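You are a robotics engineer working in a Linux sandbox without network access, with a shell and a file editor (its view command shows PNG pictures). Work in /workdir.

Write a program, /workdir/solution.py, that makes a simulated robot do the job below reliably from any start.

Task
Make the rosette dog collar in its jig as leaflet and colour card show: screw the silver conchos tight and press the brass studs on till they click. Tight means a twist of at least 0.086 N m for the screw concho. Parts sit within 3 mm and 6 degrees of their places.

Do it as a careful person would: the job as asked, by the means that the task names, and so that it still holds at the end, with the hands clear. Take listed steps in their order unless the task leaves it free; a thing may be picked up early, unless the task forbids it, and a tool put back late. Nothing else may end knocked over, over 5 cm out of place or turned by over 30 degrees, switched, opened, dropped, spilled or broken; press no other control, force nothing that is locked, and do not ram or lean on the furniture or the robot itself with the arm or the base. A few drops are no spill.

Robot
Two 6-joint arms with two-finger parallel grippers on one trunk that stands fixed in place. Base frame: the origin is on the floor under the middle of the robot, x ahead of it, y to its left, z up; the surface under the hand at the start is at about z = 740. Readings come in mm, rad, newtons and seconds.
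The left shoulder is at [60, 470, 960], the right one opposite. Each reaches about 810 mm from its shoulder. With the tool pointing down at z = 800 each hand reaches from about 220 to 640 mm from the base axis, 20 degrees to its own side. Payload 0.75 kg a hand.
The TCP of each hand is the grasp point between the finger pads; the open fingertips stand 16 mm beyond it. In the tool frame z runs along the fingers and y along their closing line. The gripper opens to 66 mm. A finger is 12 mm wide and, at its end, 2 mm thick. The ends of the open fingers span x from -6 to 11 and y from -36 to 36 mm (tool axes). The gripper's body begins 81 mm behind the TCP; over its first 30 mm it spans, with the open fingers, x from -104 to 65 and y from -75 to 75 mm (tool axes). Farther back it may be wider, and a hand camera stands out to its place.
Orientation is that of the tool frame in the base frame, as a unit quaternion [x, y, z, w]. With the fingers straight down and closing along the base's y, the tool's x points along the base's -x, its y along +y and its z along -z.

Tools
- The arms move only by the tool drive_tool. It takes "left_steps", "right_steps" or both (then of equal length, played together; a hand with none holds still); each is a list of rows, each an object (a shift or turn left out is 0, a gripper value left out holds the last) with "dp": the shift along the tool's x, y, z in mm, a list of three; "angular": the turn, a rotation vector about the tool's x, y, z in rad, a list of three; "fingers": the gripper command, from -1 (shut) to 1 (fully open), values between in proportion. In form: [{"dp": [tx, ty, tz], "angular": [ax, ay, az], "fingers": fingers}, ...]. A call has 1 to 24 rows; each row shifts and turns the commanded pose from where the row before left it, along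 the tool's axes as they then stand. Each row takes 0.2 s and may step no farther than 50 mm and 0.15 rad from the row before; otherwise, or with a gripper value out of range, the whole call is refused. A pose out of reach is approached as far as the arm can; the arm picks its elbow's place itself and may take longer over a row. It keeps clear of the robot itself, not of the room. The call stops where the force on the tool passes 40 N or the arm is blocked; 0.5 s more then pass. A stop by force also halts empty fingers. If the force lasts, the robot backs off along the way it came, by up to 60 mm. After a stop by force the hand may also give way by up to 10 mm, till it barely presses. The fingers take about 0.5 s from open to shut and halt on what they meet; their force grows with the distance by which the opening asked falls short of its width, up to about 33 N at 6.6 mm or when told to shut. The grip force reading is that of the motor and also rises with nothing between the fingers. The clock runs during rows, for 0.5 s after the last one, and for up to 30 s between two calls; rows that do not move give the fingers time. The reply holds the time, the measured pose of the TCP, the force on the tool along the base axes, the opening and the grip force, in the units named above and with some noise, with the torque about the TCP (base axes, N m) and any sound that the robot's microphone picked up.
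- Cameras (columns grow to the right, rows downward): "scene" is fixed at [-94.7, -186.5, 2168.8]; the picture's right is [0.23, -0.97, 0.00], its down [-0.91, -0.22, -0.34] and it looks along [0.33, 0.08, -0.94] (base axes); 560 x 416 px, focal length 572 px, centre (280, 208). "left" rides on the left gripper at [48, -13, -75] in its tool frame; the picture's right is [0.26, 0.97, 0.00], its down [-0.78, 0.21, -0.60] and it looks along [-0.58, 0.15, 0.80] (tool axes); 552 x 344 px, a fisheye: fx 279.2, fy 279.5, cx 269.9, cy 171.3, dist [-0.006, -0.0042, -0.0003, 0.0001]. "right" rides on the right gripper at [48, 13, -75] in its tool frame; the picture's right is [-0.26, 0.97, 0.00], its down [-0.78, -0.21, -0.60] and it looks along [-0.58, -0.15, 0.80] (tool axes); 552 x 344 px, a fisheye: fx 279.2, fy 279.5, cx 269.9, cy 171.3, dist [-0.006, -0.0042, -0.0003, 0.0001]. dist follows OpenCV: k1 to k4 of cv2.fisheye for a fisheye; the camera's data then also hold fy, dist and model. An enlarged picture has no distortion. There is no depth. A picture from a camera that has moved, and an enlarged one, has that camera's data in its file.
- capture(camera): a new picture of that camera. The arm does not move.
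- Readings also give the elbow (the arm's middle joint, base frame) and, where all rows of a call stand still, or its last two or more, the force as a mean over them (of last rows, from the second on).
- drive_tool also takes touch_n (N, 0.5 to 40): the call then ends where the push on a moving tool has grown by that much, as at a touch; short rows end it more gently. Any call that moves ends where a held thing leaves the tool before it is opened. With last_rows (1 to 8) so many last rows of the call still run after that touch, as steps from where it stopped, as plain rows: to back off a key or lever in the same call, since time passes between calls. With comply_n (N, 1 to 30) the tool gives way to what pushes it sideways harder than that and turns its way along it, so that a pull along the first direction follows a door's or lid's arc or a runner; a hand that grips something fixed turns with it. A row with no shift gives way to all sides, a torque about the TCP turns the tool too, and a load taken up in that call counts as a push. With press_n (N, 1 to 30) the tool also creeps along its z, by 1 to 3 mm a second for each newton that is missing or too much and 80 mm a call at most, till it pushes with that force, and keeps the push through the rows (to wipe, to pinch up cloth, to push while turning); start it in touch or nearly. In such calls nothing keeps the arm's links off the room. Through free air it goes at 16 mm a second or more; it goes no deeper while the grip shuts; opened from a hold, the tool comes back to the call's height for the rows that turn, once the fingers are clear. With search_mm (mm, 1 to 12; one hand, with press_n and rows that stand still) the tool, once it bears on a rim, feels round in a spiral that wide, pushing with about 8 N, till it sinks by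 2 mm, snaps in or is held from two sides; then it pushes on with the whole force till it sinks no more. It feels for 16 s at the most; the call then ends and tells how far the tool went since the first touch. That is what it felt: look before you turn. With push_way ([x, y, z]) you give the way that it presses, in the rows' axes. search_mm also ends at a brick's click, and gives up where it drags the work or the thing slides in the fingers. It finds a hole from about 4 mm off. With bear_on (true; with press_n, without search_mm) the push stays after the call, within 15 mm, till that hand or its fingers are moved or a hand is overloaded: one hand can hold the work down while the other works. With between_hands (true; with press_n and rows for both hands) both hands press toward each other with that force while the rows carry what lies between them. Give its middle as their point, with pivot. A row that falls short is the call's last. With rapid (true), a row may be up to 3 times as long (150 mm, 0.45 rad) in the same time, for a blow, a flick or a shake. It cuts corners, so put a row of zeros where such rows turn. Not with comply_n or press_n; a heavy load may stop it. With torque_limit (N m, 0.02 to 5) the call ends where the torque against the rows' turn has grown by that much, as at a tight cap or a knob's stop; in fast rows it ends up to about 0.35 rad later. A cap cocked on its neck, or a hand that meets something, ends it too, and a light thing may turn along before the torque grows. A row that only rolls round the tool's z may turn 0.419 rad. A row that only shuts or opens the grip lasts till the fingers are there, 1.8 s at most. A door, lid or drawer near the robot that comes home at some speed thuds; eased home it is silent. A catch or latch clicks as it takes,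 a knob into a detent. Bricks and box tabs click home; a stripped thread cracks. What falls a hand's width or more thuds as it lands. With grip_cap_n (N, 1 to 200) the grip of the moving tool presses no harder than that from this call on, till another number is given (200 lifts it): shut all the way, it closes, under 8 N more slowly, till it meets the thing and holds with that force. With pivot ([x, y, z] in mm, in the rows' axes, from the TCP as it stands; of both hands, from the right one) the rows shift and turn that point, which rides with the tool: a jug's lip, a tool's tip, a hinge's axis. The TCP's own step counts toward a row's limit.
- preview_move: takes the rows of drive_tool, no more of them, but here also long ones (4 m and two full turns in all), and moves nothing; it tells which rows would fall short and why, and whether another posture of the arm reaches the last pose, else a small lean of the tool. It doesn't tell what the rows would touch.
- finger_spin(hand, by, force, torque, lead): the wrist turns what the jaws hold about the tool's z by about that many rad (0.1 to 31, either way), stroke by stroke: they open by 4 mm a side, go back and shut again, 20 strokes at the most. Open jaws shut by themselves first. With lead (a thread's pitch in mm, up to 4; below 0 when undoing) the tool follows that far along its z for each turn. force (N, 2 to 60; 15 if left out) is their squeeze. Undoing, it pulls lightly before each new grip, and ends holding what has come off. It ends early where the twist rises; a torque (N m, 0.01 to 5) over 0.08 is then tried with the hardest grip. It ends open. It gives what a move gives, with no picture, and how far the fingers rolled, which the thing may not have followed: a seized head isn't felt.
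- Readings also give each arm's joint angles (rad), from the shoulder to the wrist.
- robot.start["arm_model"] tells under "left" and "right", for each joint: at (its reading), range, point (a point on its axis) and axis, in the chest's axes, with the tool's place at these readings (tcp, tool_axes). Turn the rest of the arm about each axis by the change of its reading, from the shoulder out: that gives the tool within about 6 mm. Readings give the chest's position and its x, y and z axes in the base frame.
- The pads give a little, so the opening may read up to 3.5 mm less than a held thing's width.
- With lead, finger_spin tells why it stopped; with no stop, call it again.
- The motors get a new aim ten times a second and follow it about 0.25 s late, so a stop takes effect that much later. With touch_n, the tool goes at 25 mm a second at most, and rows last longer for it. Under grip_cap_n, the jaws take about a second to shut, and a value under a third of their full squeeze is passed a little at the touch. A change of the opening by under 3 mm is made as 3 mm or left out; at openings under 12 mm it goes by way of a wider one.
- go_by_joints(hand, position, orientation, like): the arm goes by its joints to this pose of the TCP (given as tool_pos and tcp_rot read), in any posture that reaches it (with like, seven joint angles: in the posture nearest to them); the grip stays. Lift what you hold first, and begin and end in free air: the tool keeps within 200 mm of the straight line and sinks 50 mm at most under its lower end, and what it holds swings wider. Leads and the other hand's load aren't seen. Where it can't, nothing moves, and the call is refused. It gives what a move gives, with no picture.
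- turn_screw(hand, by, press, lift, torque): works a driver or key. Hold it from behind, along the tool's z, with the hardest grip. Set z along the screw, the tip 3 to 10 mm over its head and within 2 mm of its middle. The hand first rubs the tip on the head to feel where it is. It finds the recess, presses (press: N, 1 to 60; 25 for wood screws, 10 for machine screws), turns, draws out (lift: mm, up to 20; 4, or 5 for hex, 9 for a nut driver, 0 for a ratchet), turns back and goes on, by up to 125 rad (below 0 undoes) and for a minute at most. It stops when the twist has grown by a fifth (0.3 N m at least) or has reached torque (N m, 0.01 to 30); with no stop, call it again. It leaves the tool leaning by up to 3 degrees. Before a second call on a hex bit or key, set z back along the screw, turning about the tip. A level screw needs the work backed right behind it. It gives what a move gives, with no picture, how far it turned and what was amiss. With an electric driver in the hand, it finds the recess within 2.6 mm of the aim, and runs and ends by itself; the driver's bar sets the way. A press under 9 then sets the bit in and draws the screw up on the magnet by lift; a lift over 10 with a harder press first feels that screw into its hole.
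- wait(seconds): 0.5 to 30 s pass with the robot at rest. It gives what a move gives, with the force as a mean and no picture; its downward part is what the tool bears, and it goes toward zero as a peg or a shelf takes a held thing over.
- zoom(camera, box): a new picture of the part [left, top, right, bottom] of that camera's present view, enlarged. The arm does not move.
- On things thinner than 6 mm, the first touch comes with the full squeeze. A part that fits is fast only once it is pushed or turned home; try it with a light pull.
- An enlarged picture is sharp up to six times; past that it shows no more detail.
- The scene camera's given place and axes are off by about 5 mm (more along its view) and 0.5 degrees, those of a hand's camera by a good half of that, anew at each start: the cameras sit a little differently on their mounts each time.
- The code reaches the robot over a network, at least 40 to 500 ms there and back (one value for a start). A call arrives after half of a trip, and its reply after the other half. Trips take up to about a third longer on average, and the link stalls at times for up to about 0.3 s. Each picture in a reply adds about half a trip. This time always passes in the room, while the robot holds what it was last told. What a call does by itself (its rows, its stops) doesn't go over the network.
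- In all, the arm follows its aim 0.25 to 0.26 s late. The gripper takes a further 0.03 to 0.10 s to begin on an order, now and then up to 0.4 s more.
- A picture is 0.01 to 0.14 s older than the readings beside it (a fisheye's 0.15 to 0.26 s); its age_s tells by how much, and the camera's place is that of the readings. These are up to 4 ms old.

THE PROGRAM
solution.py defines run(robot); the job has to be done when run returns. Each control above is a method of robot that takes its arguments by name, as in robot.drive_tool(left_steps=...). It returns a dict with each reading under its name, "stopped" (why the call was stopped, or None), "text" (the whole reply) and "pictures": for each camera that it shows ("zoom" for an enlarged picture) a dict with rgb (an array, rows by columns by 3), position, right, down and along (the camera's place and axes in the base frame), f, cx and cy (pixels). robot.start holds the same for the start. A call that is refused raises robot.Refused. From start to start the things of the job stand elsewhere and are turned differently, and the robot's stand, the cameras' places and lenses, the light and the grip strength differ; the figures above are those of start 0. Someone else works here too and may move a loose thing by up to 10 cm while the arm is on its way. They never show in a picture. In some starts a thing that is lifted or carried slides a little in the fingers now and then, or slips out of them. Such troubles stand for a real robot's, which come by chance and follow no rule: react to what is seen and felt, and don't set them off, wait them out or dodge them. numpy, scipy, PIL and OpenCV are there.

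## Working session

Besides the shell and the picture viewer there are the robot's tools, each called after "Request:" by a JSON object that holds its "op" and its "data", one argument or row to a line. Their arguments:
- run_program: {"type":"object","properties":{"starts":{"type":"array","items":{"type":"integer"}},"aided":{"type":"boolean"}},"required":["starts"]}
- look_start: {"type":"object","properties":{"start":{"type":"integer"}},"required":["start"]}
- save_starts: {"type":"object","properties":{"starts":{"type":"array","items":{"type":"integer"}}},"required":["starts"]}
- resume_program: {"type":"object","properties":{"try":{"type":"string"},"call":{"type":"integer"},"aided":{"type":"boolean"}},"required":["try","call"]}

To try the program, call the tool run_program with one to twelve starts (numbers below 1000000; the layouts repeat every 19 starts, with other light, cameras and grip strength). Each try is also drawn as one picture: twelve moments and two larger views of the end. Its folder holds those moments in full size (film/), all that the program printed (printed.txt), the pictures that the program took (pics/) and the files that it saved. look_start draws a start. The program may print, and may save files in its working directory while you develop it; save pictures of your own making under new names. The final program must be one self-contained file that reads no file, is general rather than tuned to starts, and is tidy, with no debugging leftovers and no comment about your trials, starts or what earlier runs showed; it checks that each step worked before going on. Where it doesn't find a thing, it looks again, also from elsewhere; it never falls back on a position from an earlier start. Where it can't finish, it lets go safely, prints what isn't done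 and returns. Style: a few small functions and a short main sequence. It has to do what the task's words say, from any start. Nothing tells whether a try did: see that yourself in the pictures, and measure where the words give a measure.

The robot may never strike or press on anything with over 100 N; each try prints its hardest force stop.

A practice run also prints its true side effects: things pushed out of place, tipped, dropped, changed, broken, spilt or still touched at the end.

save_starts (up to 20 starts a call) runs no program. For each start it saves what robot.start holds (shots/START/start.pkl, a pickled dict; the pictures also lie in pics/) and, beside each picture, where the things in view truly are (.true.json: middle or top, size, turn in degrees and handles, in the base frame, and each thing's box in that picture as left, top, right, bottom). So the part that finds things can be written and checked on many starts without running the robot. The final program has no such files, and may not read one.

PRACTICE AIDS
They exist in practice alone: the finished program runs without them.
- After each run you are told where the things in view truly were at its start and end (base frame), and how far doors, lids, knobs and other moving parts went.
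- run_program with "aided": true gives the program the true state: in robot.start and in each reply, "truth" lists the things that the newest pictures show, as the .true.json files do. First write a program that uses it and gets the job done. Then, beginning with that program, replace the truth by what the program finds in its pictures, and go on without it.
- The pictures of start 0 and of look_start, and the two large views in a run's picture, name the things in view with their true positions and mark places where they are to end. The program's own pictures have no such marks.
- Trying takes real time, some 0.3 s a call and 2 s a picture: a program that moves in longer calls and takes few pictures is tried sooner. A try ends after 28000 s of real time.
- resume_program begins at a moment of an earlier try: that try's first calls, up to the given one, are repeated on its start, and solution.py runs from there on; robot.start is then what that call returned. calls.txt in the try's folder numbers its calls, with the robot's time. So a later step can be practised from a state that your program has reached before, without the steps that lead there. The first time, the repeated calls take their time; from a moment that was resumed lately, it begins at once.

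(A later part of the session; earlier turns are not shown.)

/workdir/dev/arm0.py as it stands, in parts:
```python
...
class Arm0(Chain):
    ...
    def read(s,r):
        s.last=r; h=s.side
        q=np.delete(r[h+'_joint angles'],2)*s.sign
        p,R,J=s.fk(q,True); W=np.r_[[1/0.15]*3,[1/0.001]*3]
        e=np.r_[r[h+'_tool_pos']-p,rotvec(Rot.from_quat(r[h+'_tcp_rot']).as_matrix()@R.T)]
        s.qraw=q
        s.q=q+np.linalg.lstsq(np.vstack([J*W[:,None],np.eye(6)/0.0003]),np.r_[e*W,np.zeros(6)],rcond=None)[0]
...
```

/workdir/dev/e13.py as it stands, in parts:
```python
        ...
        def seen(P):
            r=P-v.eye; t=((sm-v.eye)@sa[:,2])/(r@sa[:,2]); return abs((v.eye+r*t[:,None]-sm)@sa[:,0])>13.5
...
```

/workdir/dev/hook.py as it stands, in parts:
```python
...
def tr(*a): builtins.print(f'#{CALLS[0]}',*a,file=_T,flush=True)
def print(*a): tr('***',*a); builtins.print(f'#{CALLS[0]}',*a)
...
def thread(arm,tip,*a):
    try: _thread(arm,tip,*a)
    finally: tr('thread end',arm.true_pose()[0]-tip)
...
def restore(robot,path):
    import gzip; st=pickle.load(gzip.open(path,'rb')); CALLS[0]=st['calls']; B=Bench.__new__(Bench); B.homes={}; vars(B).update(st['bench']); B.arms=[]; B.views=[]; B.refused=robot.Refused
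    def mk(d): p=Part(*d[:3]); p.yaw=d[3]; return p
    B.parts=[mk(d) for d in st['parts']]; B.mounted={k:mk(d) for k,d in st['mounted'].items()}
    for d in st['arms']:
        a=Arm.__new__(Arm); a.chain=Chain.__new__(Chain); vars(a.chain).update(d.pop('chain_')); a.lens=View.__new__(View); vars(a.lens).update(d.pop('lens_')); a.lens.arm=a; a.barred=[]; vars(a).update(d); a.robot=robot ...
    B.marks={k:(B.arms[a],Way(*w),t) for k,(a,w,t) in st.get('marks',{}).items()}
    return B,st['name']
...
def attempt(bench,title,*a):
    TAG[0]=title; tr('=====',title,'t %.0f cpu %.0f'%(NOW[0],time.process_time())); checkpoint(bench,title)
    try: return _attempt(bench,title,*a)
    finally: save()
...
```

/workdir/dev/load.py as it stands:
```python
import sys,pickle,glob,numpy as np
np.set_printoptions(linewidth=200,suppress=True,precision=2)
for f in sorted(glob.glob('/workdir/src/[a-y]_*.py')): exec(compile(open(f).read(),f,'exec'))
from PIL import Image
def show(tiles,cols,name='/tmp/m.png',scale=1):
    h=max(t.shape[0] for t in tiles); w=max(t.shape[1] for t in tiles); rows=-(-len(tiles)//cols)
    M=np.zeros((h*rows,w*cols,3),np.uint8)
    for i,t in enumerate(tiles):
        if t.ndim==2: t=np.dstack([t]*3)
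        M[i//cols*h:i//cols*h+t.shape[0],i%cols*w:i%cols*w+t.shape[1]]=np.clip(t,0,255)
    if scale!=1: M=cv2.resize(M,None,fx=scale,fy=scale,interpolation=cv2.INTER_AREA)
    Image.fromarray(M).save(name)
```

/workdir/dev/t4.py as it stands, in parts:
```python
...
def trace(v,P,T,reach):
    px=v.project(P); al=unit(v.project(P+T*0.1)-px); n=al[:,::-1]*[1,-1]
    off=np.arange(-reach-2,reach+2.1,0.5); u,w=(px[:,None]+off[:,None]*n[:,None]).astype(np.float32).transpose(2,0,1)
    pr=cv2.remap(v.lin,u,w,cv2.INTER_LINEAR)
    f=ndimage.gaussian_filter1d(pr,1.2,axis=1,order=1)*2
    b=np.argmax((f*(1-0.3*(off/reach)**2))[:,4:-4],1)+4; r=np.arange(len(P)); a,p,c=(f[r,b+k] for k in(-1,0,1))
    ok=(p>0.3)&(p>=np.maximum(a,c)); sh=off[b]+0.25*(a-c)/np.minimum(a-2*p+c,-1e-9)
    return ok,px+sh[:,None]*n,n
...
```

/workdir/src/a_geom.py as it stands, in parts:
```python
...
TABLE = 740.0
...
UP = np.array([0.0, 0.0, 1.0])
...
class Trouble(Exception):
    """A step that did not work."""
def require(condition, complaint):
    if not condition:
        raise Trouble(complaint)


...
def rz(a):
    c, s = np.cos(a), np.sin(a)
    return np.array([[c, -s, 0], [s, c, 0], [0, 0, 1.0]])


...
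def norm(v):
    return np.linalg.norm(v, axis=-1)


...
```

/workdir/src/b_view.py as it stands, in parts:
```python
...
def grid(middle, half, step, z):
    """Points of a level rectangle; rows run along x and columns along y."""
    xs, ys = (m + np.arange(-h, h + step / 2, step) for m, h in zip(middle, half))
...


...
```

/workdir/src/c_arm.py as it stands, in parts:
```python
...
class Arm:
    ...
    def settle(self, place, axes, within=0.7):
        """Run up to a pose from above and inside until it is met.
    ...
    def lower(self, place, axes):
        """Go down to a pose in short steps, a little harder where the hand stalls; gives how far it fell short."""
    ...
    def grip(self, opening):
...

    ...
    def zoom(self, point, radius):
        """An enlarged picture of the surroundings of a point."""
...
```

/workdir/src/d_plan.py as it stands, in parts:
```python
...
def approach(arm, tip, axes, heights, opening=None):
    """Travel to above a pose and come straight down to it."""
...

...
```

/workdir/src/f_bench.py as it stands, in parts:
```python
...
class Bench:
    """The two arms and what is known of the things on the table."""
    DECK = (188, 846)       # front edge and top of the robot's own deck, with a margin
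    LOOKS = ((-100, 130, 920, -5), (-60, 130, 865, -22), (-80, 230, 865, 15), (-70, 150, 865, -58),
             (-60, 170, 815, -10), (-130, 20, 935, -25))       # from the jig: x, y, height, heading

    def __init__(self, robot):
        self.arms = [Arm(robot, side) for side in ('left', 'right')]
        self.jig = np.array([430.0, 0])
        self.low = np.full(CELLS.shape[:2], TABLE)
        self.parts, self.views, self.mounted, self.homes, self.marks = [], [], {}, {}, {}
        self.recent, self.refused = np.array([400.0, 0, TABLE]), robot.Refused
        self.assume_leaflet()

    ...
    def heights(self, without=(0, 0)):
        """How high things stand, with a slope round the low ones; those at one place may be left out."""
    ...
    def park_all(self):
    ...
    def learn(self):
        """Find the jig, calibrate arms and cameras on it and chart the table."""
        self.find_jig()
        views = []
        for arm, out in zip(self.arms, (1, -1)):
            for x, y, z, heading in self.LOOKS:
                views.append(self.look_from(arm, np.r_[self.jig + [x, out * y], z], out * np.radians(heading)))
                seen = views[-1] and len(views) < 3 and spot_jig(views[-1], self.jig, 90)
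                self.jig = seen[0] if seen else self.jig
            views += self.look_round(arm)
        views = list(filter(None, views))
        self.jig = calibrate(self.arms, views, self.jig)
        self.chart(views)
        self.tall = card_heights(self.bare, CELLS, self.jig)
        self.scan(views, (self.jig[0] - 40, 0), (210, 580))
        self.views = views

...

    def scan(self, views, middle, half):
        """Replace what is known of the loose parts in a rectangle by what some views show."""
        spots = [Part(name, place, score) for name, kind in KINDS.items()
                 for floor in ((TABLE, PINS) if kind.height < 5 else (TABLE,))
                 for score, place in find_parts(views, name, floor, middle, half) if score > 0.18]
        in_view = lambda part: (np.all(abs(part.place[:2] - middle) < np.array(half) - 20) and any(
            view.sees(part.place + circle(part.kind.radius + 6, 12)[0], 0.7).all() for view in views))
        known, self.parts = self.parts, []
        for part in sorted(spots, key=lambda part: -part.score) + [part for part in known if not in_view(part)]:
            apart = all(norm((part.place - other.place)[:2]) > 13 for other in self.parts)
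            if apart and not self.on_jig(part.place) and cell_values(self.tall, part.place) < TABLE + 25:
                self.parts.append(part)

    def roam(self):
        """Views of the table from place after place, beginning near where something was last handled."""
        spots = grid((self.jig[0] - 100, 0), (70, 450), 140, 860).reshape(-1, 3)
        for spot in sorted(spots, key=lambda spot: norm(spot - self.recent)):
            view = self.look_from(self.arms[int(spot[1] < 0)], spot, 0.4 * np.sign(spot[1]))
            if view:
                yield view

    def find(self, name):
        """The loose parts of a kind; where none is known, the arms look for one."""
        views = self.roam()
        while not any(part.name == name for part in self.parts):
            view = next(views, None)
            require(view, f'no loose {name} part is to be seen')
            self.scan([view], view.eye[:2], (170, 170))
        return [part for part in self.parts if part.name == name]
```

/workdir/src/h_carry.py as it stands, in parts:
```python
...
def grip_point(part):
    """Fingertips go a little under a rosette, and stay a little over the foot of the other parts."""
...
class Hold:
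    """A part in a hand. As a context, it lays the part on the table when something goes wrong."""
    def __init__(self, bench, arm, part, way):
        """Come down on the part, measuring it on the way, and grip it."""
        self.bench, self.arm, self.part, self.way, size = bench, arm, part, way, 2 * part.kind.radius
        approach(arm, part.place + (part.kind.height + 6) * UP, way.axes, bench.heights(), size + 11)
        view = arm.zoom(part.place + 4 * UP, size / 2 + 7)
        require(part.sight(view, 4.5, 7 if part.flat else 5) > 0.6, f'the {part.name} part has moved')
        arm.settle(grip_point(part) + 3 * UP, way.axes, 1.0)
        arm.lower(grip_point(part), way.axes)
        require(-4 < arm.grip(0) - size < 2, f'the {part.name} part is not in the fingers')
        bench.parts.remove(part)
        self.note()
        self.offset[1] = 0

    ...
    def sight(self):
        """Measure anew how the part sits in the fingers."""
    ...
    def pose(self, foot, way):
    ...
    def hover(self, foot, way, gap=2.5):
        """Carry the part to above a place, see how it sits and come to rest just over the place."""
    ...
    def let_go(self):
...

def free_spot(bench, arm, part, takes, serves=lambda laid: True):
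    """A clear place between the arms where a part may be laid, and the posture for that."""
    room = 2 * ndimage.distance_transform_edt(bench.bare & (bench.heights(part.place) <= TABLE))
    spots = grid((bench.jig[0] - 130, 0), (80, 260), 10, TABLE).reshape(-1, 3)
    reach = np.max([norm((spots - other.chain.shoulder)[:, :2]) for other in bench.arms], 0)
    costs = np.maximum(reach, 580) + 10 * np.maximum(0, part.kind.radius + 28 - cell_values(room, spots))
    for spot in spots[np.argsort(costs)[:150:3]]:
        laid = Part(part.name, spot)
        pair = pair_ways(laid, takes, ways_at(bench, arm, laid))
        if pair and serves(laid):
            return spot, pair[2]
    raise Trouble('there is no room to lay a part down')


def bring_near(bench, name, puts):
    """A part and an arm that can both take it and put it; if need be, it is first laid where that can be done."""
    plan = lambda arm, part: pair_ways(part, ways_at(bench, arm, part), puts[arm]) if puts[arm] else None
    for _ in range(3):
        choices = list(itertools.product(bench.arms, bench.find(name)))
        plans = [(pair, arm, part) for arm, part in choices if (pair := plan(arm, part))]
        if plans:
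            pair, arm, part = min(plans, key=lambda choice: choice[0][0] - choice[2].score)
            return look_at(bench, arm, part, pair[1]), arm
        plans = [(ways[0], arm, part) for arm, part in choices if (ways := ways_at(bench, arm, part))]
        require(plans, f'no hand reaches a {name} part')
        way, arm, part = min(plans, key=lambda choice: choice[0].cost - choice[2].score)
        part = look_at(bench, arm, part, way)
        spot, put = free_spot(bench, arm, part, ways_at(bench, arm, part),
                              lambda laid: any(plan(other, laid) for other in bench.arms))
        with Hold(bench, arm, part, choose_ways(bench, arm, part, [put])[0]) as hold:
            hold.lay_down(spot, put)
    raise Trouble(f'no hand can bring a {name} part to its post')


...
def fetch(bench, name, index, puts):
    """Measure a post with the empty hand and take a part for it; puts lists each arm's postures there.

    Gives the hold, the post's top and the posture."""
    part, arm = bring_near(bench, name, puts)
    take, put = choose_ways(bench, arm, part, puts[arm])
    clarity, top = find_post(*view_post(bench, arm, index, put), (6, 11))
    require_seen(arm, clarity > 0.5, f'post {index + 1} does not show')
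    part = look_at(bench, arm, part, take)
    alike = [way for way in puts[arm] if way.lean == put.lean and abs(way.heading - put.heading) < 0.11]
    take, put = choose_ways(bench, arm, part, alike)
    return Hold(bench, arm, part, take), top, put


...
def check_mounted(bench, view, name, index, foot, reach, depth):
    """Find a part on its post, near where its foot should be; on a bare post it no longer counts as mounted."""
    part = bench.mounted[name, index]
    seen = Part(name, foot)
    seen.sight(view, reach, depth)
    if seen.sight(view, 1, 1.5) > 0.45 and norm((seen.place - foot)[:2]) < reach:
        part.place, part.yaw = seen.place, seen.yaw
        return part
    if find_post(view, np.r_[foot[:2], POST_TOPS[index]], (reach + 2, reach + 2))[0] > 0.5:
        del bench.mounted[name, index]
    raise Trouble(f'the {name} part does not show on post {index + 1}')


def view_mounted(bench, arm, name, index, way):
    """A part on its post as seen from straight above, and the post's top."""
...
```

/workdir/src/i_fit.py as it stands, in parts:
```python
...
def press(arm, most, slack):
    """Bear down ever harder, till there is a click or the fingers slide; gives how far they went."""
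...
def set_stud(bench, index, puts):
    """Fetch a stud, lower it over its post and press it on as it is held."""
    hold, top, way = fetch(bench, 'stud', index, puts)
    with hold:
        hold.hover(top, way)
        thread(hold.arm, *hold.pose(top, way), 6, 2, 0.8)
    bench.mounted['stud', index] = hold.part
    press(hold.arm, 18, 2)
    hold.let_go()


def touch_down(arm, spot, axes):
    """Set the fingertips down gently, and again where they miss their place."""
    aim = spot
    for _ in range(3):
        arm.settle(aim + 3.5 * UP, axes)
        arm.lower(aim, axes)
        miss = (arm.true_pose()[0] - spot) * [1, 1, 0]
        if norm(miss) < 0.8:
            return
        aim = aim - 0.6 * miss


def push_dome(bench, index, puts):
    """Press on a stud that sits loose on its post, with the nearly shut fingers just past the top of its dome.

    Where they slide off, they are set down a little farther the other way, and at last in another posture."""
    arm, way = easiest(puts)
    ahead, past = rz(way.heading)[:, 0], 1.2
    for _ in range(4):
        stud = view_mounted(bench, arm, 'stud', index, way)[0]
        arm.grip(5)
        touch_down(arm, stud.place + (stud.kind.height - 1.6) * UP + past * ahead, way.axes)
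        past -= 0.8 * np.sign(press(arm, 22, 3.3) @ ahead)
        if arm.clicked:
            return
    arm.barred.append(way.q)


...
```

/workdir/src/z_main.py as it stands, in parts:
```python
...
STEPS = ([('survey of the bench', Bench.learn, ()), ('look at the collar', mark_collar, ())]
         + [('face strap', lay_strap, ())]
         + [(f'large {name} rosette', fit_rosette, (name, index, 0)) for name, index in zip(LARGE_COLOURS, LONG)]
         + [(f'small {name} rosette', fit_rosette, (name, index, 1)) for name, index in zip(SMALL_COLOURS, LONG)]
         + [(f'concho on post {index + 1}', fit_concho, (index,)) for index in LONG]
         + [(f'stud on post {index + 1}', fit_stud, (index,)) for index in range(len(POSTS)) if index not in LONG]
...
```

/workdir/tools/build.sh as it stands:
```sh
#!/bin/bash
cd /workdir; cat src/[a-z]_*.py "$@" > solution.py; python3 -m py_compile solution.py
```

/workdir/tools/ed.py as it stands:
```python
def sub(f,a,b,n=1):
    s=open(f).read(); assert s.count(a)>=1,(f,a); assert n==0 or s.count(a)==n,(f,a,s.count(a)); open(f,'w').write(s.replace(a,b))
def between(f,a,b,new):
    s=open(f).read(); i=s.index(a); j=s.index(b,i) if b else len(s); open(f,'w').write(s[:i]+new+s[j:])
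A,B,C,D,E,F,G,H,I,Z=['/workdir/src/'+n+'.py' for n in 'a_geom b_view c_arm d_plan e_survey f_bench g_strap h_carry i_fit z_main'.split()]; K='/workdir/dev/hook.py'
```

```bash
cd /workdir && cat > /tmp/e.py <<'EOF'
exec(open('/workdir/tools/ed.py').read())
sub(F,'''    LOOKS = (''','''    SURE = 0.18     # a part that scores less is only worth a closer look
    LOOKS = (''')
sub(F,'''        self.recent, self.refused = np.array([400.0, 0, TABLE]), robot.Refused
''','''        self.recent, self.refused, self.dice = np.array([400.0, 0, TABLE]), robot.Refused, np.random.default_rng(0)
''')
sub(F,'self.scan(views, (self.jig[0] - 40, 0), (210, 580))','self.scan(views, (self.jig[0] - 40, 0), (210, 580), 0.1)')
sub(F,'def scan(self, views, middle, half):','def scan(self, views, middle, half, least=SURE):')
sub(F,'if score > 0.18]','if score > least]')
sub(F,'''        """Views of the table from place after place, beginning near where something was last handled."""
        spots = grid((self.jig[0] - 100, 0), (70, 450), 140, 860).reshape(-1, 3)
''','''        """Views of the table from ever other places, beginning near where something was last handled."""
        spots = grid((self.jig[0] - 100, 0), (70, 450), 140, 860).reshape(-1, 3)
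        spots += self.dice.uniform([-10, -70, -45], [60, 70, 0])
''')
sub(F,'''        return [part for part in self.parts if part.name == name]
''','''        parts = [part for part in self.parts if part.name == name]
        return [part for part in parts if part.score > self.SURE] or parts
''')
sub(H,'''        """Come down on the part, measuring it on the way, and grip it."""
        self.bench, self.arm, self.part, self.way, size = bench, arm, part, way, 2 * part.kind.radius
        approach(arm, part.place + (part.kind.height + 6) * UP, way.axes, bench.heights(), size + 11)
        view = arm.zoom(part.place + 4 * UP, size / 2 + 7)
        require(part.sight(view, 4.5, 7 if part.flat else 5) > 0.6, f'the {part.name} part has moved')
        arm.settle(grip_point(part) + 3 * UP, way.axes, 1.0)
        arm.lower(grip_point(part), way.axes)
        require(-4 < arm.grip(0) - size < 2, f'the {part.name} part is not in the fingers')
        bench.parts.remove(part)
''','''        """Lower the open fingers round the part and grip it."""
        self.bench, self.arm, self.part, self.way = bench, arm, part, way
        arm.settle(grip_point(part) + 3 * UP, way.axes, 1.0)
        arm.lower(grip_point(part), way.axes)
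        require(-4 < arm.grip(0) - 2 * part.kind.radius < 2, f'the {part.name} part is not in the fingers')
''')
sub(H,'''def free_spot(''','''def pick_up(bench, arm, part, way):
    """Come down on a loose part, measuring it on the way, and grip it."""
    approach(arm, part.place + (part.kind.height + 6) * UP, way.axes, bench.heights(), 2 * part.kind.radius + 11)
    view = arm.zoom(part.place + 4 * UP, part.kind.radius + 7)
    require(part.sight(view, 4.5, 7 if part.flat else 5) > 0.6, f'the {part.name} part has moved')
    hold = Hold(bench, arm, part, way)
    bench.parts.remove(part)
    return hold


def free_spot(''')
sub(H,'with Hold(bench, arm, part, choose_ways','with pick_up(bench, arm, part, choose_ways')
sub(H,'return Hold(bench, arm, part, take), top, put','return pick_up(bench, arm, part, take), top, put')
sub(H,'''        require(plans, f'no hand reaches a {name} part')
''','''        if not plans:
            bench.parts = [part for part in bench.parts if (bench.arms[0], part) not in choices]
            raise Trouble(f'no hand reaches a {name} part')
''')
sub(H,'''    if seen.sight(view, 1, 1.5) > 0.45 and norm((seen.place - foot)[:2]) < reach:
        part.place, part.yaw = seen.place, seen.yaw
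''','''    clarity = seen.sight(view, 1, 1.5)
    if clarity > 0.45 and norm((seen.place - foot)[:2]) < reach:
        part.place, part.yaw, part.score = seen.place, seen.yaw, clarity
''')
sub(I,'''    hold, top, way = fetch(bench, 'stud', index, puts)
    with hold:
''','''    hold, top, way = fetch(bench, 'stud', index, puts)
    top = top - rz(way.heading) @ [0.4, 0, 0]       # the fingers run a little ahead as they go down
    with hold:
''')
sub(I,'''def touch_down(''','''def upright_stud(bench, arm, index, way):
    """The stud on a post, if it looks round from above; one that leans on the post is taken back to the table."""
    stud, top = view_mounted(bench, arm, 'stud', index, way)
    if stud.score < 0.78:
        stud.place[2] = top[2] - 2
        approach(arm, stud.place + 18 * UP, way.axes, bench.heights(), 27)
        with Hold(bench, arm, stud, way):
            del bench.mounted['stud', index]
            raise Trouble(f'the stud sat crooked on post {index + 1}')
    return stud


def touch_down(''')
sub(I,"stud = view_mounted(bench, arm, 'stud', index, way)[0]\n        arm.grip(5)","stud = upright_stud(bench, arm, index, way)\n        arm.grip(5)")
EOF
python3 /tmp/e.py; grep -n "choices" src/h_carry.py
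```

```text
136:        choices = list(itertools.product(bench.arms, bench.find(name)))
137:        plans = [(pair, arm, part) for arm, part in choices if (pair := plan(arm, part))]
141:        plans = [(ways[0], arm, part) for arm, part in choices if (ways := ways_at(bench, arm, part))]
143:            bench.parts = [part for part in bench.parts if (bench.arms[0], part) not in choices]
```

```bash
cd /workdir && cat > /tmp/e.py <<'EOF'
exec(open('/workdir/tools/ed.py').read())
sub(H,'''        choices = list(itertools.product(bench.arms, bench.find(name)))
''','''        parts = bench.find(name)
        choices = list(itertools.product(bench.arms, parts))
''')
sub(H,'if (bench.arms[0], part) not in choices]','if part not in parts]')
sub(K,"a.barred=[]; vars(a).update(d);","a.barred=[]; vars(a).update(d); B.dice=np.random.default_rng(1);")
EOF
python3 /tmp/e.py; cat > dev/e35.py <<'EOF'

rng=np.random.default_rng(); SPOILT=set()
_ss=set_stud
def set_stud(bench,index,puts):
    if index in SPOILT: return _ss(bench,index,puts)
    SPOILT.add(index)
    hold,top,way=fetch(bench,'stud',index,puts)
    a=rng.uniform(-np.pi,np.pi); r=rng.uniform(1.8,3.0); tr('SPOIL %.0f %.1f'%(np.degrees(a),r))
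    top=top+rz(way.heading+a)@[r,0,0]
    with hold:
        hold.hover(top,way); thread(hold.arm,*hold.pose(top,way),6,2,0.8)
    bench.mounted['stud',index]=hold.part
    press(hold.arm,18,2)
    hold.let_go()
def main(robot):
    B=Bench(robot); left=[s for s in STEPS if s[0].startswith(('survey','face','stud'))]
    while left and attempt(B,*left[0]): left.pop(0)
    B.park_all()
EOF
tools/build.sh dev/hook.py dev/e35.py
```

```text
(no output)
```

Request:
{"op": "run_program", "data": {
  "starts": [100,107,95,104,94,108]
}}

```text
start 100: the program ran to its end; ended at 843 s after 451 calls; force stops 0; side effects: none; picture: runs/058_start100/film.png
truly, at the start (base frame, mm): face strap middle [507.0, -24.0, 756.0], turned -87.0 degrees; large leather rosette middle [502.0, 263.0, 760.0], turned -92.0 degrees; large leather rosette middle [500.0, 205.0, 760.0], turned -92.0 degrees; large leather rosette middle [504.0, 321.0, 760.0], turned -92.0 degrees; small leather rosette middle [440.0, 207.0, 760.0], turned -92.0 degrees; small leather rosette middle [444.0, 323.0, 760.0], turned -92.0 degrees; small leather rosette middle [442.0, 265.0, 760.0], turned -92.0 degrees; screw concho middle [639.0, -459.0, 745.0], turned -166.0 degrees; screw concho middle [481.0, -275.0, 745.0], turned 48.0 degrees; screw concho middle [586.0, -403.0, 745.0], turned 23.0 degrees; brass stud middle [396.0, 384.0, 746.0], turned 122.0 degrees; brass stud middle [386.0, 165.0, 746.0], turned -60.0 degrees; brass stud middle [405.0, 51.0, 746.0], turned 5.0 degrees; brass stud middle [392.0, -58.0, 746.0], turned -111.0 degrees; brass stud middle [366.0, -107.0, 746.0], turned -123.0 degrees; brass stud middle [493.0, -208.0, 746.0], turned -87.0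 degrees
truly, at the end (base frame, mm): face strap middle [586.0, -30.0, 758.0], turned -90.0 degrees; large leather rosette middle [502.0, 263.0, 760.0], turned -92.0 degrees; large leather rosette middle [500.0, 205.0, 760.0], turned -92.0 degrees; large leather rosette middle [504.0, 321.0, 760.0], turned -92.0 degrees; small leather rosette middle [440.0, 207.0, 760.0], turned -92.0 degrees; small leather rosette middle [444.0, 323.0, 760.0], turned -92.0 degrees; small leather rosette middle [442.0, 265.0, 760.0], turned -92.0 degrees; screw concho middle [639.0, -459.0, 745.0], turned -166.0 degrees; screw concho middle [481.0, -275.0, 745.0], turned 48.0 degrees; screw concho middle [586.0, -403.0, 745.0], turned 23.0 degrees; brass stud middle [587.0, 95.0, 766.0], turned 36.0 degrees; brass stud middle [587.0, 12.0, 766.0], turned 43.0 degrees; brass stud middle [587.0, -155.0, 766.0], turned -21.0 degrees; brass stud middle [587.0, 122.0, 766.0], turned -83.0 degrees; brass stud middle [587.0, -182.0, 766.0], turned 151.0 degrees; brass stud middle [587.0, -73.0, 766.0], turned -125.0 degrees
#305 stud on post 8: the part does not find its post
#325 stud on post 8: the stud part is not in the fingers
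#330 stud on post 8: the stud part is not where it was
#377 stud on post 8: the part does not find its post
#451 t 843 cpu 86

start 107: the program ran to its end; ended at 842 s after 429 calls; force stops 0; side effects: none; picture: runs/058_start107/film.png
truly, at the start (base frame, mm): face strap middle [488.0, 78.0, 756.0], turned -102.0 degrees; large leather rosette middle [504.0, 348.0, 760.0], turned -89.0 degrees; large leather rosette middle [505.0, 290.0, 760.0], turned -89.0 degrees; large leather rosette middle [503.0, 406.0, 760.0], turned -89.0 degrees; small leather rosette middle [446.0, 289.0, 760.0], turned -89.0 degrees; small leather rosette middle [443.0, 405.0, 760.0], turned -89.0 degrees; small leather rosette middle [444.0, 347.0, 760.0], turned -89.0 degrees; screw concho middle [415.0, 51.0, 745.0], turned -8.0 degrees; screw concho middle [393.0, -223.0, 745.0], turned -141.0 degrees; screw concho middle [490.0, -122.0, 745.0], turned -128.0 degrees; brass stud middle [376.0, 329.0, 746.0], turned 41.0 degrees; brass stud middle [407.0, 212.0, 746.0], turned 66.0 degrees; brass stud middle [398.0, -139.0, 746.0], turned 38.0 degrees; brass stud middle [468.0, -195.0, 746.0], turned -171.0 degrees; brass stud middle [623.0, -310.0, 746.0], turned 82.0 degrees; brass stud middle [507.0, -181.0, 746.0], turned 159.0 degrees
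truly, at the end (base frame, mm): face strap middle [588.0, 70.0, 758.0], turned -90.0 degrees; large leather rosette middle [504.0, 348.0, 760.0], turned -89.0 degrees; large leather rosette middle [505.0, 290.0, 760.0], turned -89.0 degrees; large leather rosette middle [503.0, 406.0, 760.0], turned -89.0 degrees; small leather rosette middle [446.0, 289.0, 760.0], turned -89.0 degrees; small leather rosette middle [443.0, 405.0, 760.0], turned -89.0 degrees; small leather rosette middle [444.0, 347.0, 760.0], turned -89.0 degrees; screw concho middle [415.0, 51.0, 745.0], turned -8.0 degrees; screw concho middle [393.0, -223.0, 745.0], turned -141.0 degrees; screw concho middle [490.0, -122.0, 745.0], turned -128.0 degrees; brass stud middle [587.0, 195.0, 766.0], turned 82.0 degrees; brass stud middle [587.0, 222.0, 766.0], turned 50.0 degrees; brass stud middle [587.0, 112.0, 766.0], turned 62.0 degrees; brass stud middle [587.0, 27.0, 766.0], turned -125.0 degrees; brass stud middle [587.0, -55.0, 766.0], turned 75.0 degrees; brass stud middle [587.0, -82.0, 766.0], turned 129.0 degrees
truly, parts that move: light switch rocker turns from -7 (shut) to 7 (open) degrees: 7 at the start, 7 to 7 on the way, 7 at the end
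#147 stud on post 1: the part does not find its post
#429 t 842 cpu 82

start 95: the program ran to its end; ended at 790 s after 359 calls; force stops 0; side effects: none; picture: runs/058_start95/film.png
truly, at the start (base frame, mm): face strap middle [429.0, -84.0, 756.0], turned -83.0 degrees; large leather rosette middle [447.0, 282.0, 760.0], turned -101.0 degrees; large leather rosette middle [436.0, 225.0, 760.0], turned -101.0 degrees; large leather rosette middle [458.0, 339.0, 760.0], turned -101.0 degrees; small leather rosette middle [377.0, 237.0, 760.0], turned -101.0 degrees; small leather rosette middle [399.0, 350.0, 760.0], turned -101.0 degrees; small leather rosette middle [388.0, 293.0, 760.0], turned -101.0 degrees; screw concho middle [481.0, -343.0, 745.0], turned 40.0 degrees; screw concho middle [416.0, -291.0, 745.0], turned 136.0 degrees; screw concho middle [365.0, -263.0, 745.0], turned -39.0 degrees; brass stud middle [386.0, 126.0, 746.0], turned -35.0 degrees; brass stud middle [319.0, 48.0, 746.0], turned 32.0 degrees; brass stud middle [347.0, -219.0, 746.0], turned -170.0 degrees; brass stud middle [494.0, -410.0, 746.0], turned -100.0 degrees; brass stud middle [372.0, -59.0, 746.0], turned -155.0 degrees; brass stud middle [355.0, -416.0, 746.0], turned 139.0 degrees
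truly, at the end (base frame, mm): face strap middle [537.0, -30.0, 758.0], turned -90.0 degrees; large leather rosette middle [447.0, 282.0, 760.0], turned -101.0 degrees; large leather rosette middle [436.0, 225.0, 760.0], turned -101.0 degrees; large leather rosette middle [458.0, 339.0, 760.0], turned -101.0 degrees; small leather rosette middle [377.0, 237.0, 760.0], turned -101.0 degrees; small leather rosette middle [399.0, 350.0, 760.0], turned -101.0 degrees; small leather rosette middle [388.0, 293.0, 760.0], turned -101.0 degrees; screw concho middle [481.0, -343.0, 745.0], turned 40.0 degrees; screw concho middle [416.0, -291.0, 745.0], turned 136.0 degrees; screw concho middle [365.0, -263.0, 745.0], turned -39.0 degrees; brass stud middle [536.0, 122.0, 766.0], turned -50.0 degrees; brass stud middle [537.0, 13.0, 766.0], turned 107.0 degrees; brass stud middle [537.0, -155.0, 766.0], turned 149.0 degrees; brass stud middle [537.0, -182.0, 766.0], turned -96.0 degrees; brass stud middle [537.0, 95.0, 766.0], turned -134.0 degrees; brass stud middle [537.0, -72.0, 766.0], turned 114.0 degrees
#286 stud on post 8: the part does not find its post
#359 t 790 cpu 77

start 104: the program ran to its end; ended at 742 s after 321 calls; force stops 0; side effects: none; picture: runs/058_start104/film.png
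truly, at the start (base frame, mm): face strap middle [501.0, 16.0, 756.0], turned -90.0 degrees; large leather rosette middle [492.0, 315.0, 760.0], turned -92.0 degrees; large leather rosette middle [490.0, 257.0, 760.0], turned -92.0 degrees; large leather rosette middle [494.0, 373.0, 760.0], turned -92.0 degrees; small leather rosette middle [430.0, 260.0, 760.0], turned -92.0 degrees; small leather rosette middle [434.0, 376.0, 760.0], turned -92.0 degrees; small leather rosette middle [432.0, 318.0, 760.0], turned -92.0 degrees; screw concho middle [441.0, -150.0, 745.0], turned -64.0 degrees; screw concho middle [596.0, -286.0, 745.0], turned 72.0 degrees; screw concho middle [461.0, -224.0, 745.0], turned -176.0 degrees; brass stud middle [440.0, -77.0, 746.0], turned 73.0 degrees; brass stud middle [390.0, -29.0, 746.0], turned 135.0 degrees; brass stud middle [389.0, -132.0, 746.0], turned -151.0 degrees; brass stud middle [450.0, 181.0, 746.0], turned 53.0 degrees; brass stud middle [526.0, -376.0, 746.0], turned 147.0 degrees; brass stud middle [546.0, 128.0, 746.0], turned -10.0 degrees
truly, at the end (base frame, mm): face strap middle [587.0, 19.0, 758.0], turned -90.0 degrees; large leather rosette middle [492.0, 315.0, 760.0], turned -92.0 degrees; large leather rosette middle [490.0, 257.0, 760.0], turned -92.0 degrees; large leather rosette middle [494.0, 373.0, 760.0], turned -92.0 degrees; small leather rosette middle [430.0, 260.0, 760.0], turned -92.0 degrees; small leather rosette middle [434.0, 376.0, 760.0], turned -92.0 degrees; small leather rosette middle [432.0, 318.0, 760.0], turned -92.0 degrees; screw concho middle [441.0, -150.0, 745.0], turned -64.0 degrees; screw concho middle [596.0, -286.0, 745.0], turned 72.0 degrees; screw concho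 middle [461.0, -224.0, 745.0], turned -176.0 degrees; brass stud middle [587.0, -23.0, 766.0], turned 23.0 degrees; brass stud middle [587.0, 62.0, 766.0], turned 174.0 degrees; brass stud middle [587.0, -132.0, 766.0], turned 153.0 degrees; brass stud middle [587.0, 145.0, 766.0], turned 107.0 degrees; brass stud middle [587.0, -105.0, 766.0], turned 126.0 degrees; brass stud middle [586.0, 172.0, 766.0], turned 2.0 degrees
#321 t 742 cpu 70

start 94: the program ran to its end; ended at 874 s after 397 calls; force stops 0; side effects: none; picture: runs/058_start94/film.png
truly, at the start (base frame, mm): face strap middle [404.0, 11.0, 756.0], turned -90.0 degrees; large leather rosette middle [364.0, 305.0, 760.0], turned -86.0 degrees; large leather rosette middle [369.0, 247.0, 760.0], turned -86.0 degrees; large leather rosette middle [360.0, 362.0, 760.0], turned -86.0 degrees; small leather rosette middle [309.0, 242.0, 760.0], turned -86.0 degrees; small leather rosette middle [300.0, 358.0, 760.0], turned -86.0 degrees; small leather rosette middle [305.0, 300.0, 760.0], turned -86.0 degrees; screw concho middle [381.0, -236.0, 745.0], turned -52.0 degrees; screw concho middle [336.0, -245.0, 745.0], turned -141.0 degrees; screw concho middle [493.0, -286.0, 745.0], turned -99.0 degrees; brass stud middle [288.0, 89.0, 746.0], turned -147.0 degrees; brass stud middle [346.0, -177.0, 746.0], turned -144.0 degrees; brass stud middle [360.0, 24.0, 746.0], turned -78.0 degrees; brass stud middle [306.0, -57.0, 746.0], turned -13.0 degrees; brass stud middle [320.0, 115.0, 746.0], turned -179.0 degrees; brass stud middle [296.0, -101.0, 746.0], turned 22.0 degrees
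truly, at the end (base frame, mm): face strap middle [486.0, 20.0, 758.0], turned -90.0 degrees; large leather rosette middle [364.0, 305.0, 760.0], turned -86.0 degrees; large leather rosette middle [369.0, 247.0, 760.0], turned -86.0 degrees; large leather rosette middle [360.0, 362.0, 760.0], turned -86.0 degrees; small leather rosette middle [309.0, 242.0, 760.0], turned -86.0 degrees; small leather rosette middle [300.0, 358.0, 760.0], turned -86.0 degrees; small leather rosette middle [305.0, 300.0, 760.0], turned -86.0 degrees; screw concho middle [381.0, -236.0, 745.0], turned -52.0 degrees; screw concho middle [336.0, -245.0, 745.0], turned -141.0 degrees; screw concho middle [493.0, -286.0, 745.0], turned -99.0 degrees; brass stud middle [487.0, 144.0, 766.0], turned -107.0 degrees; brass stud middle [487.0, -133.0, 766.0], turned -179.0 degrees; brass stud middle [487.0, -23.0, 766.0], turned -105.0 degrees; brass stud middle [487.0, 62.0, 766.0], turned 9.0 degrees; brass stud middle [487.0, 171.0, 766.0], turned -148.0 degrees; brass stud middle [487.0, -106.0, 766.0], turned -18.0 degrees
#397 t 874 cpu 80

start 108: the program ran to its end; ended at 719 s after 326 calls; force stops 0; side effects: none; picture: runs/058_start108/film.png
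truly, at the start (base frame, mm): face strap middle [394.0, 108.0, 756.0], turned -85.0 degrees; large leather rosette middle [382.0, 413.0, 760.0], turned -82.0 degrees; large leather rosette middle [390.0, 355.0, 760.0], turned -82.0 degrees; large leather rosette middle [374.0, 470.0, 760.0], turned -82.0 degrees; small leather rosette middle [330.0, 347.0, 760.0], turned -82.0 degrees; small leather rosette middle [314.0, 462.0, 760.0], turned -82.0 degrees; small leather rosette middle [322.0, 405.0, 760.0], turned -82.0 degrees; screw concho middle [287.0, 18.0, 745.0], turned 73.0 degrees; screw concho middle [546.0, -229.0, 745.0], turned -146.0 degrees; screw concho middle [419.0, -274.0, 745.0], turned 112.0 degrees; brass stud middle [338.0, 73.0, 746.0], turned 42.0 degrees; brass stud middle [411.0, -103.0, 746.0], turned -168.0 degrees; brass stud middle [363.0, -137.0, 746.0], turned -141.0 degrees; brass stud middle [332.0, 168.0, 746.0], turned -54.0 degrees; brass stud middle [329.0, 281.0, 746.0], turned -69.0 degrees; brass stud middle [305.0, -160.0, 746.0], turned 122.0 degrees
truly, at the end (base frame, mm): face strap middle [486.0, 71.0, 758.0], turned -90.0 degrees; large leather rosette middle [382.0, 413.0, 760.0], turned -82.0 degrees; large leather rosette middle [390.0, 355.0, 760.0], turned -82.0 degrees; large leather rosette middle [374.0, 470.0, 760.0], turned -82.0 degrees; small leather rosette middle [330.0, 347.0, 760.0], turned -82.0 degrees; small leather rosette middle [314.0, 462.0, 760.0], turned -82.0 degrees; small leather rosette middle [322.0, 405.0, 760.0], turned -82.0 degrees; screw concho middle [287.0, 18.0, 745.0], turned 73.0 degrees; screw concho middle [546.0, -229.0, 745.0], turned -146.0 degrees; screw concho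 middle [419.0, -274.0, 745.0], turned 112.0 degrees; brass stud middle [487.0, 195.0, 766.0], turned 75.0 degrees; brass stud middle [487.0, 28.0, 766.0], turned -116.0 degrees; brass stud middle [487.0, -82.0, 766.0], turned -172.0 degrees; brass stud middle [487.0, 113.0, 766.0], turned -75.0 degrees; brass stud middle [487.0, 222.0, 766.0], turned -94.0 degrees; brass stud middle [487.0, -55.0, 766.0], turned 92.0 degrees
#326 t 719 cpu 76
```

```bash
cd /workdir && python3 - <<'EOF'
import glob,re
rows=[]
for f in sorted(glob.glob('runs/058_*/trace.txt')):
    T=open(f).read().splitlines()
    for i,l in enumerate(T):
        if 'SPOIL' in l:
            j=i; rub=0
            while 'thread end' not in T[j]: rub+='RUB' in T[j]; j+=1
            k=j+1; snap=False
            while ' bear ' in T[k] or '!!' in T[k]: snap|='snap' in T[k]; k+=1
            rows.append((int(l.split()[2]),l.split()[3],rub,T[j].split()[-1].strip(']['),'snap' if snap else T[k+2].split()[-1] if 'level' in T[k] else 'lay'))
print(*[' '.join(map(str,r)) for r in sorted(rows)],sep=' | ')
EOF
awk -F'[# ]' '$2>=276 && $2<=380' runs/058_start100/trace.txt | cut -c1-120 | grep -v "bear"; python3 dev/ov.py 058_start100 "tag=stud on post 8" 270
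```

```text
-166 2.9 0 -2.72 snap | -151 2.6 0 -2.76 snap | -144 2.8 0 -2.82 snap | -143 2.3 0 -3.18 snap | -141 2.2 2 -1.85 snap | -126 2.7 2 1.39 lay | -123 2.1 0  snap | -123 2.1 0 -2.53 snap | -101 1.9 0 -2.34 0.92 | -86 1.9 0 -2.88 snap | -65 2.0 0  snap | -26 2.8 0 -2.91 snap | -21 2.0 1 -3.06 snap | -8 2.9 2  lay | -4 2.8 1 -3.12 0.93 | 12 2.9 2  snap | 28 2.9 2 -1.05 0.90 | 37 2.5 0 -2.96 snap | 42 2.4 2 -2.53 lay | 51 3.0 2 0.68 lay | 58 2.5 2 -1.89 snap | 72 2.4 0 -3.03 snap | 76 2.2 1 -3.46 snap | 83 2.0 0 -2.32 snap | 95 2.7 2 -3.22 snap | 100 2.5 2 -5.21 lay | 106 2.4 0 -3.33 snap | 124 2.5 1 -3.57 snap | 125 2.7 2  0.91 | 132 2.7 1 -3.31 0.92 | 163 2.4 0 -2.97 0.93 | 166 2.1 2 -2.17 lay | 173 2.3 0 -2.38 snap | 174 2.9 0 -2.47 snap | 175 2.5 2 -1.02 snap | 179 2.3 0 -3.16 snap
#276 sight stud zoom [ 582.99 -157.43  769.35] d [0.7  0.37 0.55] yaw 0.0 c 0.47
#279 settle right 3 calls [0.31 0.01 0.98] 0.1 deg q2 1.28
#283 lower by 9.5 in 4 [0.62 1.35 6.85]
#284 RUB 1.2 [0.2  0.91 0.78]
#287 lower by 6.8 in 3 [1.74 1.67 6.72]
#288 RUB 2.2 [0.85 1.73 0.78]
#291 lower by 6.8 in 3 [1.28 2.12 6.68]
#291 thread end [1.28 2.12 0.68]
#293 LAY DOWN stud [392.64   0.   740.  ]
#303 lower by 11.4 in 7 [1.88 0.28 2.85]
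#305 *** stud on post 8: the part does not find its post
#310 sight stud fish [394.09  -0.44 740.  ] d [ 0.8  -0.62  0.  ] yaw 0.0 c 0.87
#313 level 7 right h 72 l 35 [-0.23  0.02 -4.2 ]
#313 post [ 583.12 -159.69  760.2 ] d [ 0.71 -2.92  0.  ] c 0.78
#316 sight stud fish [394.02  -0.55 740.06] d [-0.07 -0.11  0.06] yaw 0.0 c 0.89
#319 sight stud zoom [393.15  -7.16 737.84] d [-0.87 -6.61 -2.21] yaw 0.0 c 0.95
#321 settle right 2 calls [-0.43 -1.03  0.85] 0.4 deg q2 1.41
#324 lower by 3.9 in 3 [-0.67 -0.63  0.67]
#325 *** stud on post 8: the stud part is not in the fingers
#330 *** stud on post 8: the stud part is not where it was
#332 sight stud fish [385.76 -61.61 740.07] d [ 0.11 -0.7   0.07] yaw 0.0 c 0.88
#335 level 7 right h 72 l 35 [-1.1   0.03 -5.7 ]
#335 post [ 582.28 -161.29  758.7 ] d [ 0.74 -4.53  0.  ] c 0.77
#338 sight stud fish [385.92 -61.79 740.08] d [ 0.16 -0.19  0.08] yaw 0.0 c 0.87
#341 sight stud zoom [385.93 -61.65 738.54] d [ 0.01  0.14 -1.53] yaw 0.0 c 0.97
#342 settle right 1 calls [-0.88  0.04  0.01] 0.2 deg q2 1.51
#343 lower by 3.0 in 1 [-0.25  0.97  0.21]
#349 sight stud zoom [ 582.98 -160.7   767.87] d [0.57 0.46 0.63] yaw 0.0 c 0.46
#352 settle right 3 calls [-0.59  0.54  0.68] 0.2 deg q2 1.26
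#358 lower by 9.2 in 6 [0.84 1.36 5.78]
#359 RUB 1.2 [ 1.12  1.35 -0.46]
#362 lower by 5.5 in 3 [0.89 1.56 5.86]
#363 RUB 2.2 [ 0.79  1.4  -0.32]
#366 lower by 5.7 in 3 [2.09 1.61 5.61]
#366 thread end [ 2.09  1.61 -0.39]
#368 LAY DOWN stud [392.64   0.   740.  ]
#375 lower by 7.7 in 5 [0.97 0.64 2.04]
#377 *** stud on post 8: the part does not find its post
20
```

View /tmp/m.png

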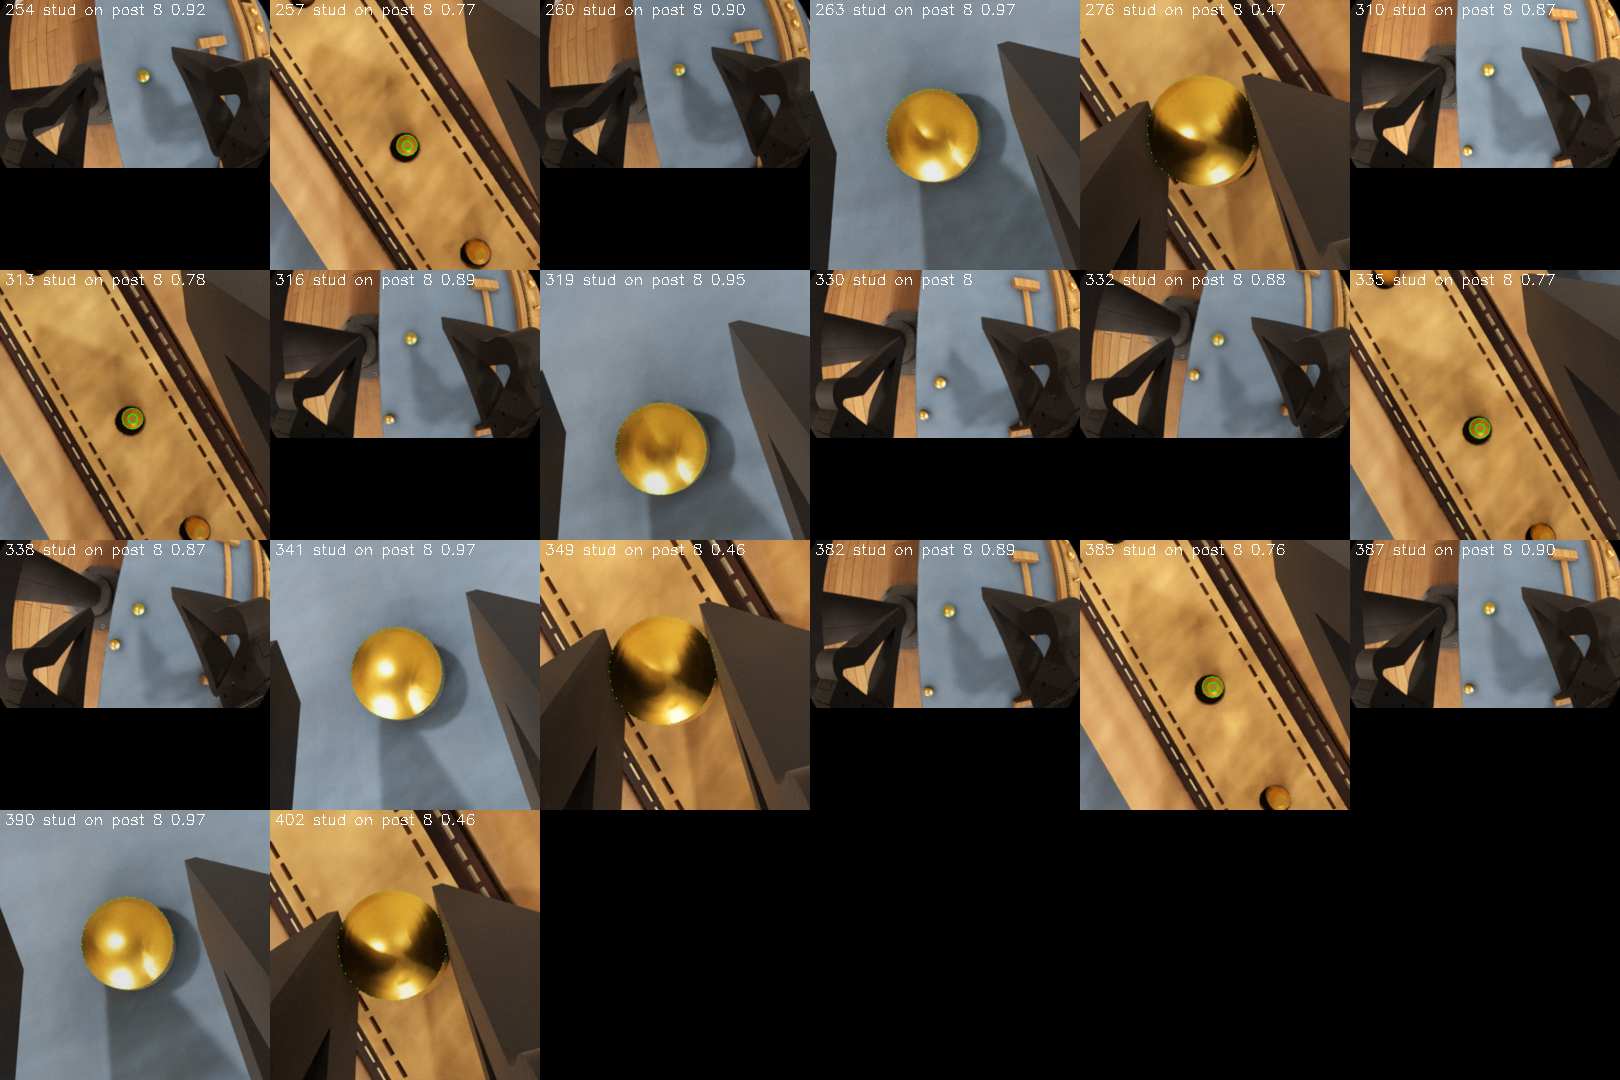

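```bash
cd /workdir && sed -i 's/rz(way.heading) @ \[0.4, 0, 0\]/rz(way.heading) @ [0.6, 0, 0]/' src/i_fit.py && python3 - <<'EOF'
s=open('dev/e35.py').read()
s=s.replace("a=rng.uniform(-np.pi,np.pi); r=rng.uniform(1.8,3.0)","a=rng.normal(0,1.0); r=rng.uniform(2.4,4.2)").replace("thread(hold.arm,*hold.pose(top,way),6,2,0.8)","hold.arm.lower(*hold.pose(top-6*UP,way))")
open('dev/e36.py','w').write(s)
EOF
tools/build.sh dev/hook.py dev/e36.py
```

```text
(no output)
```

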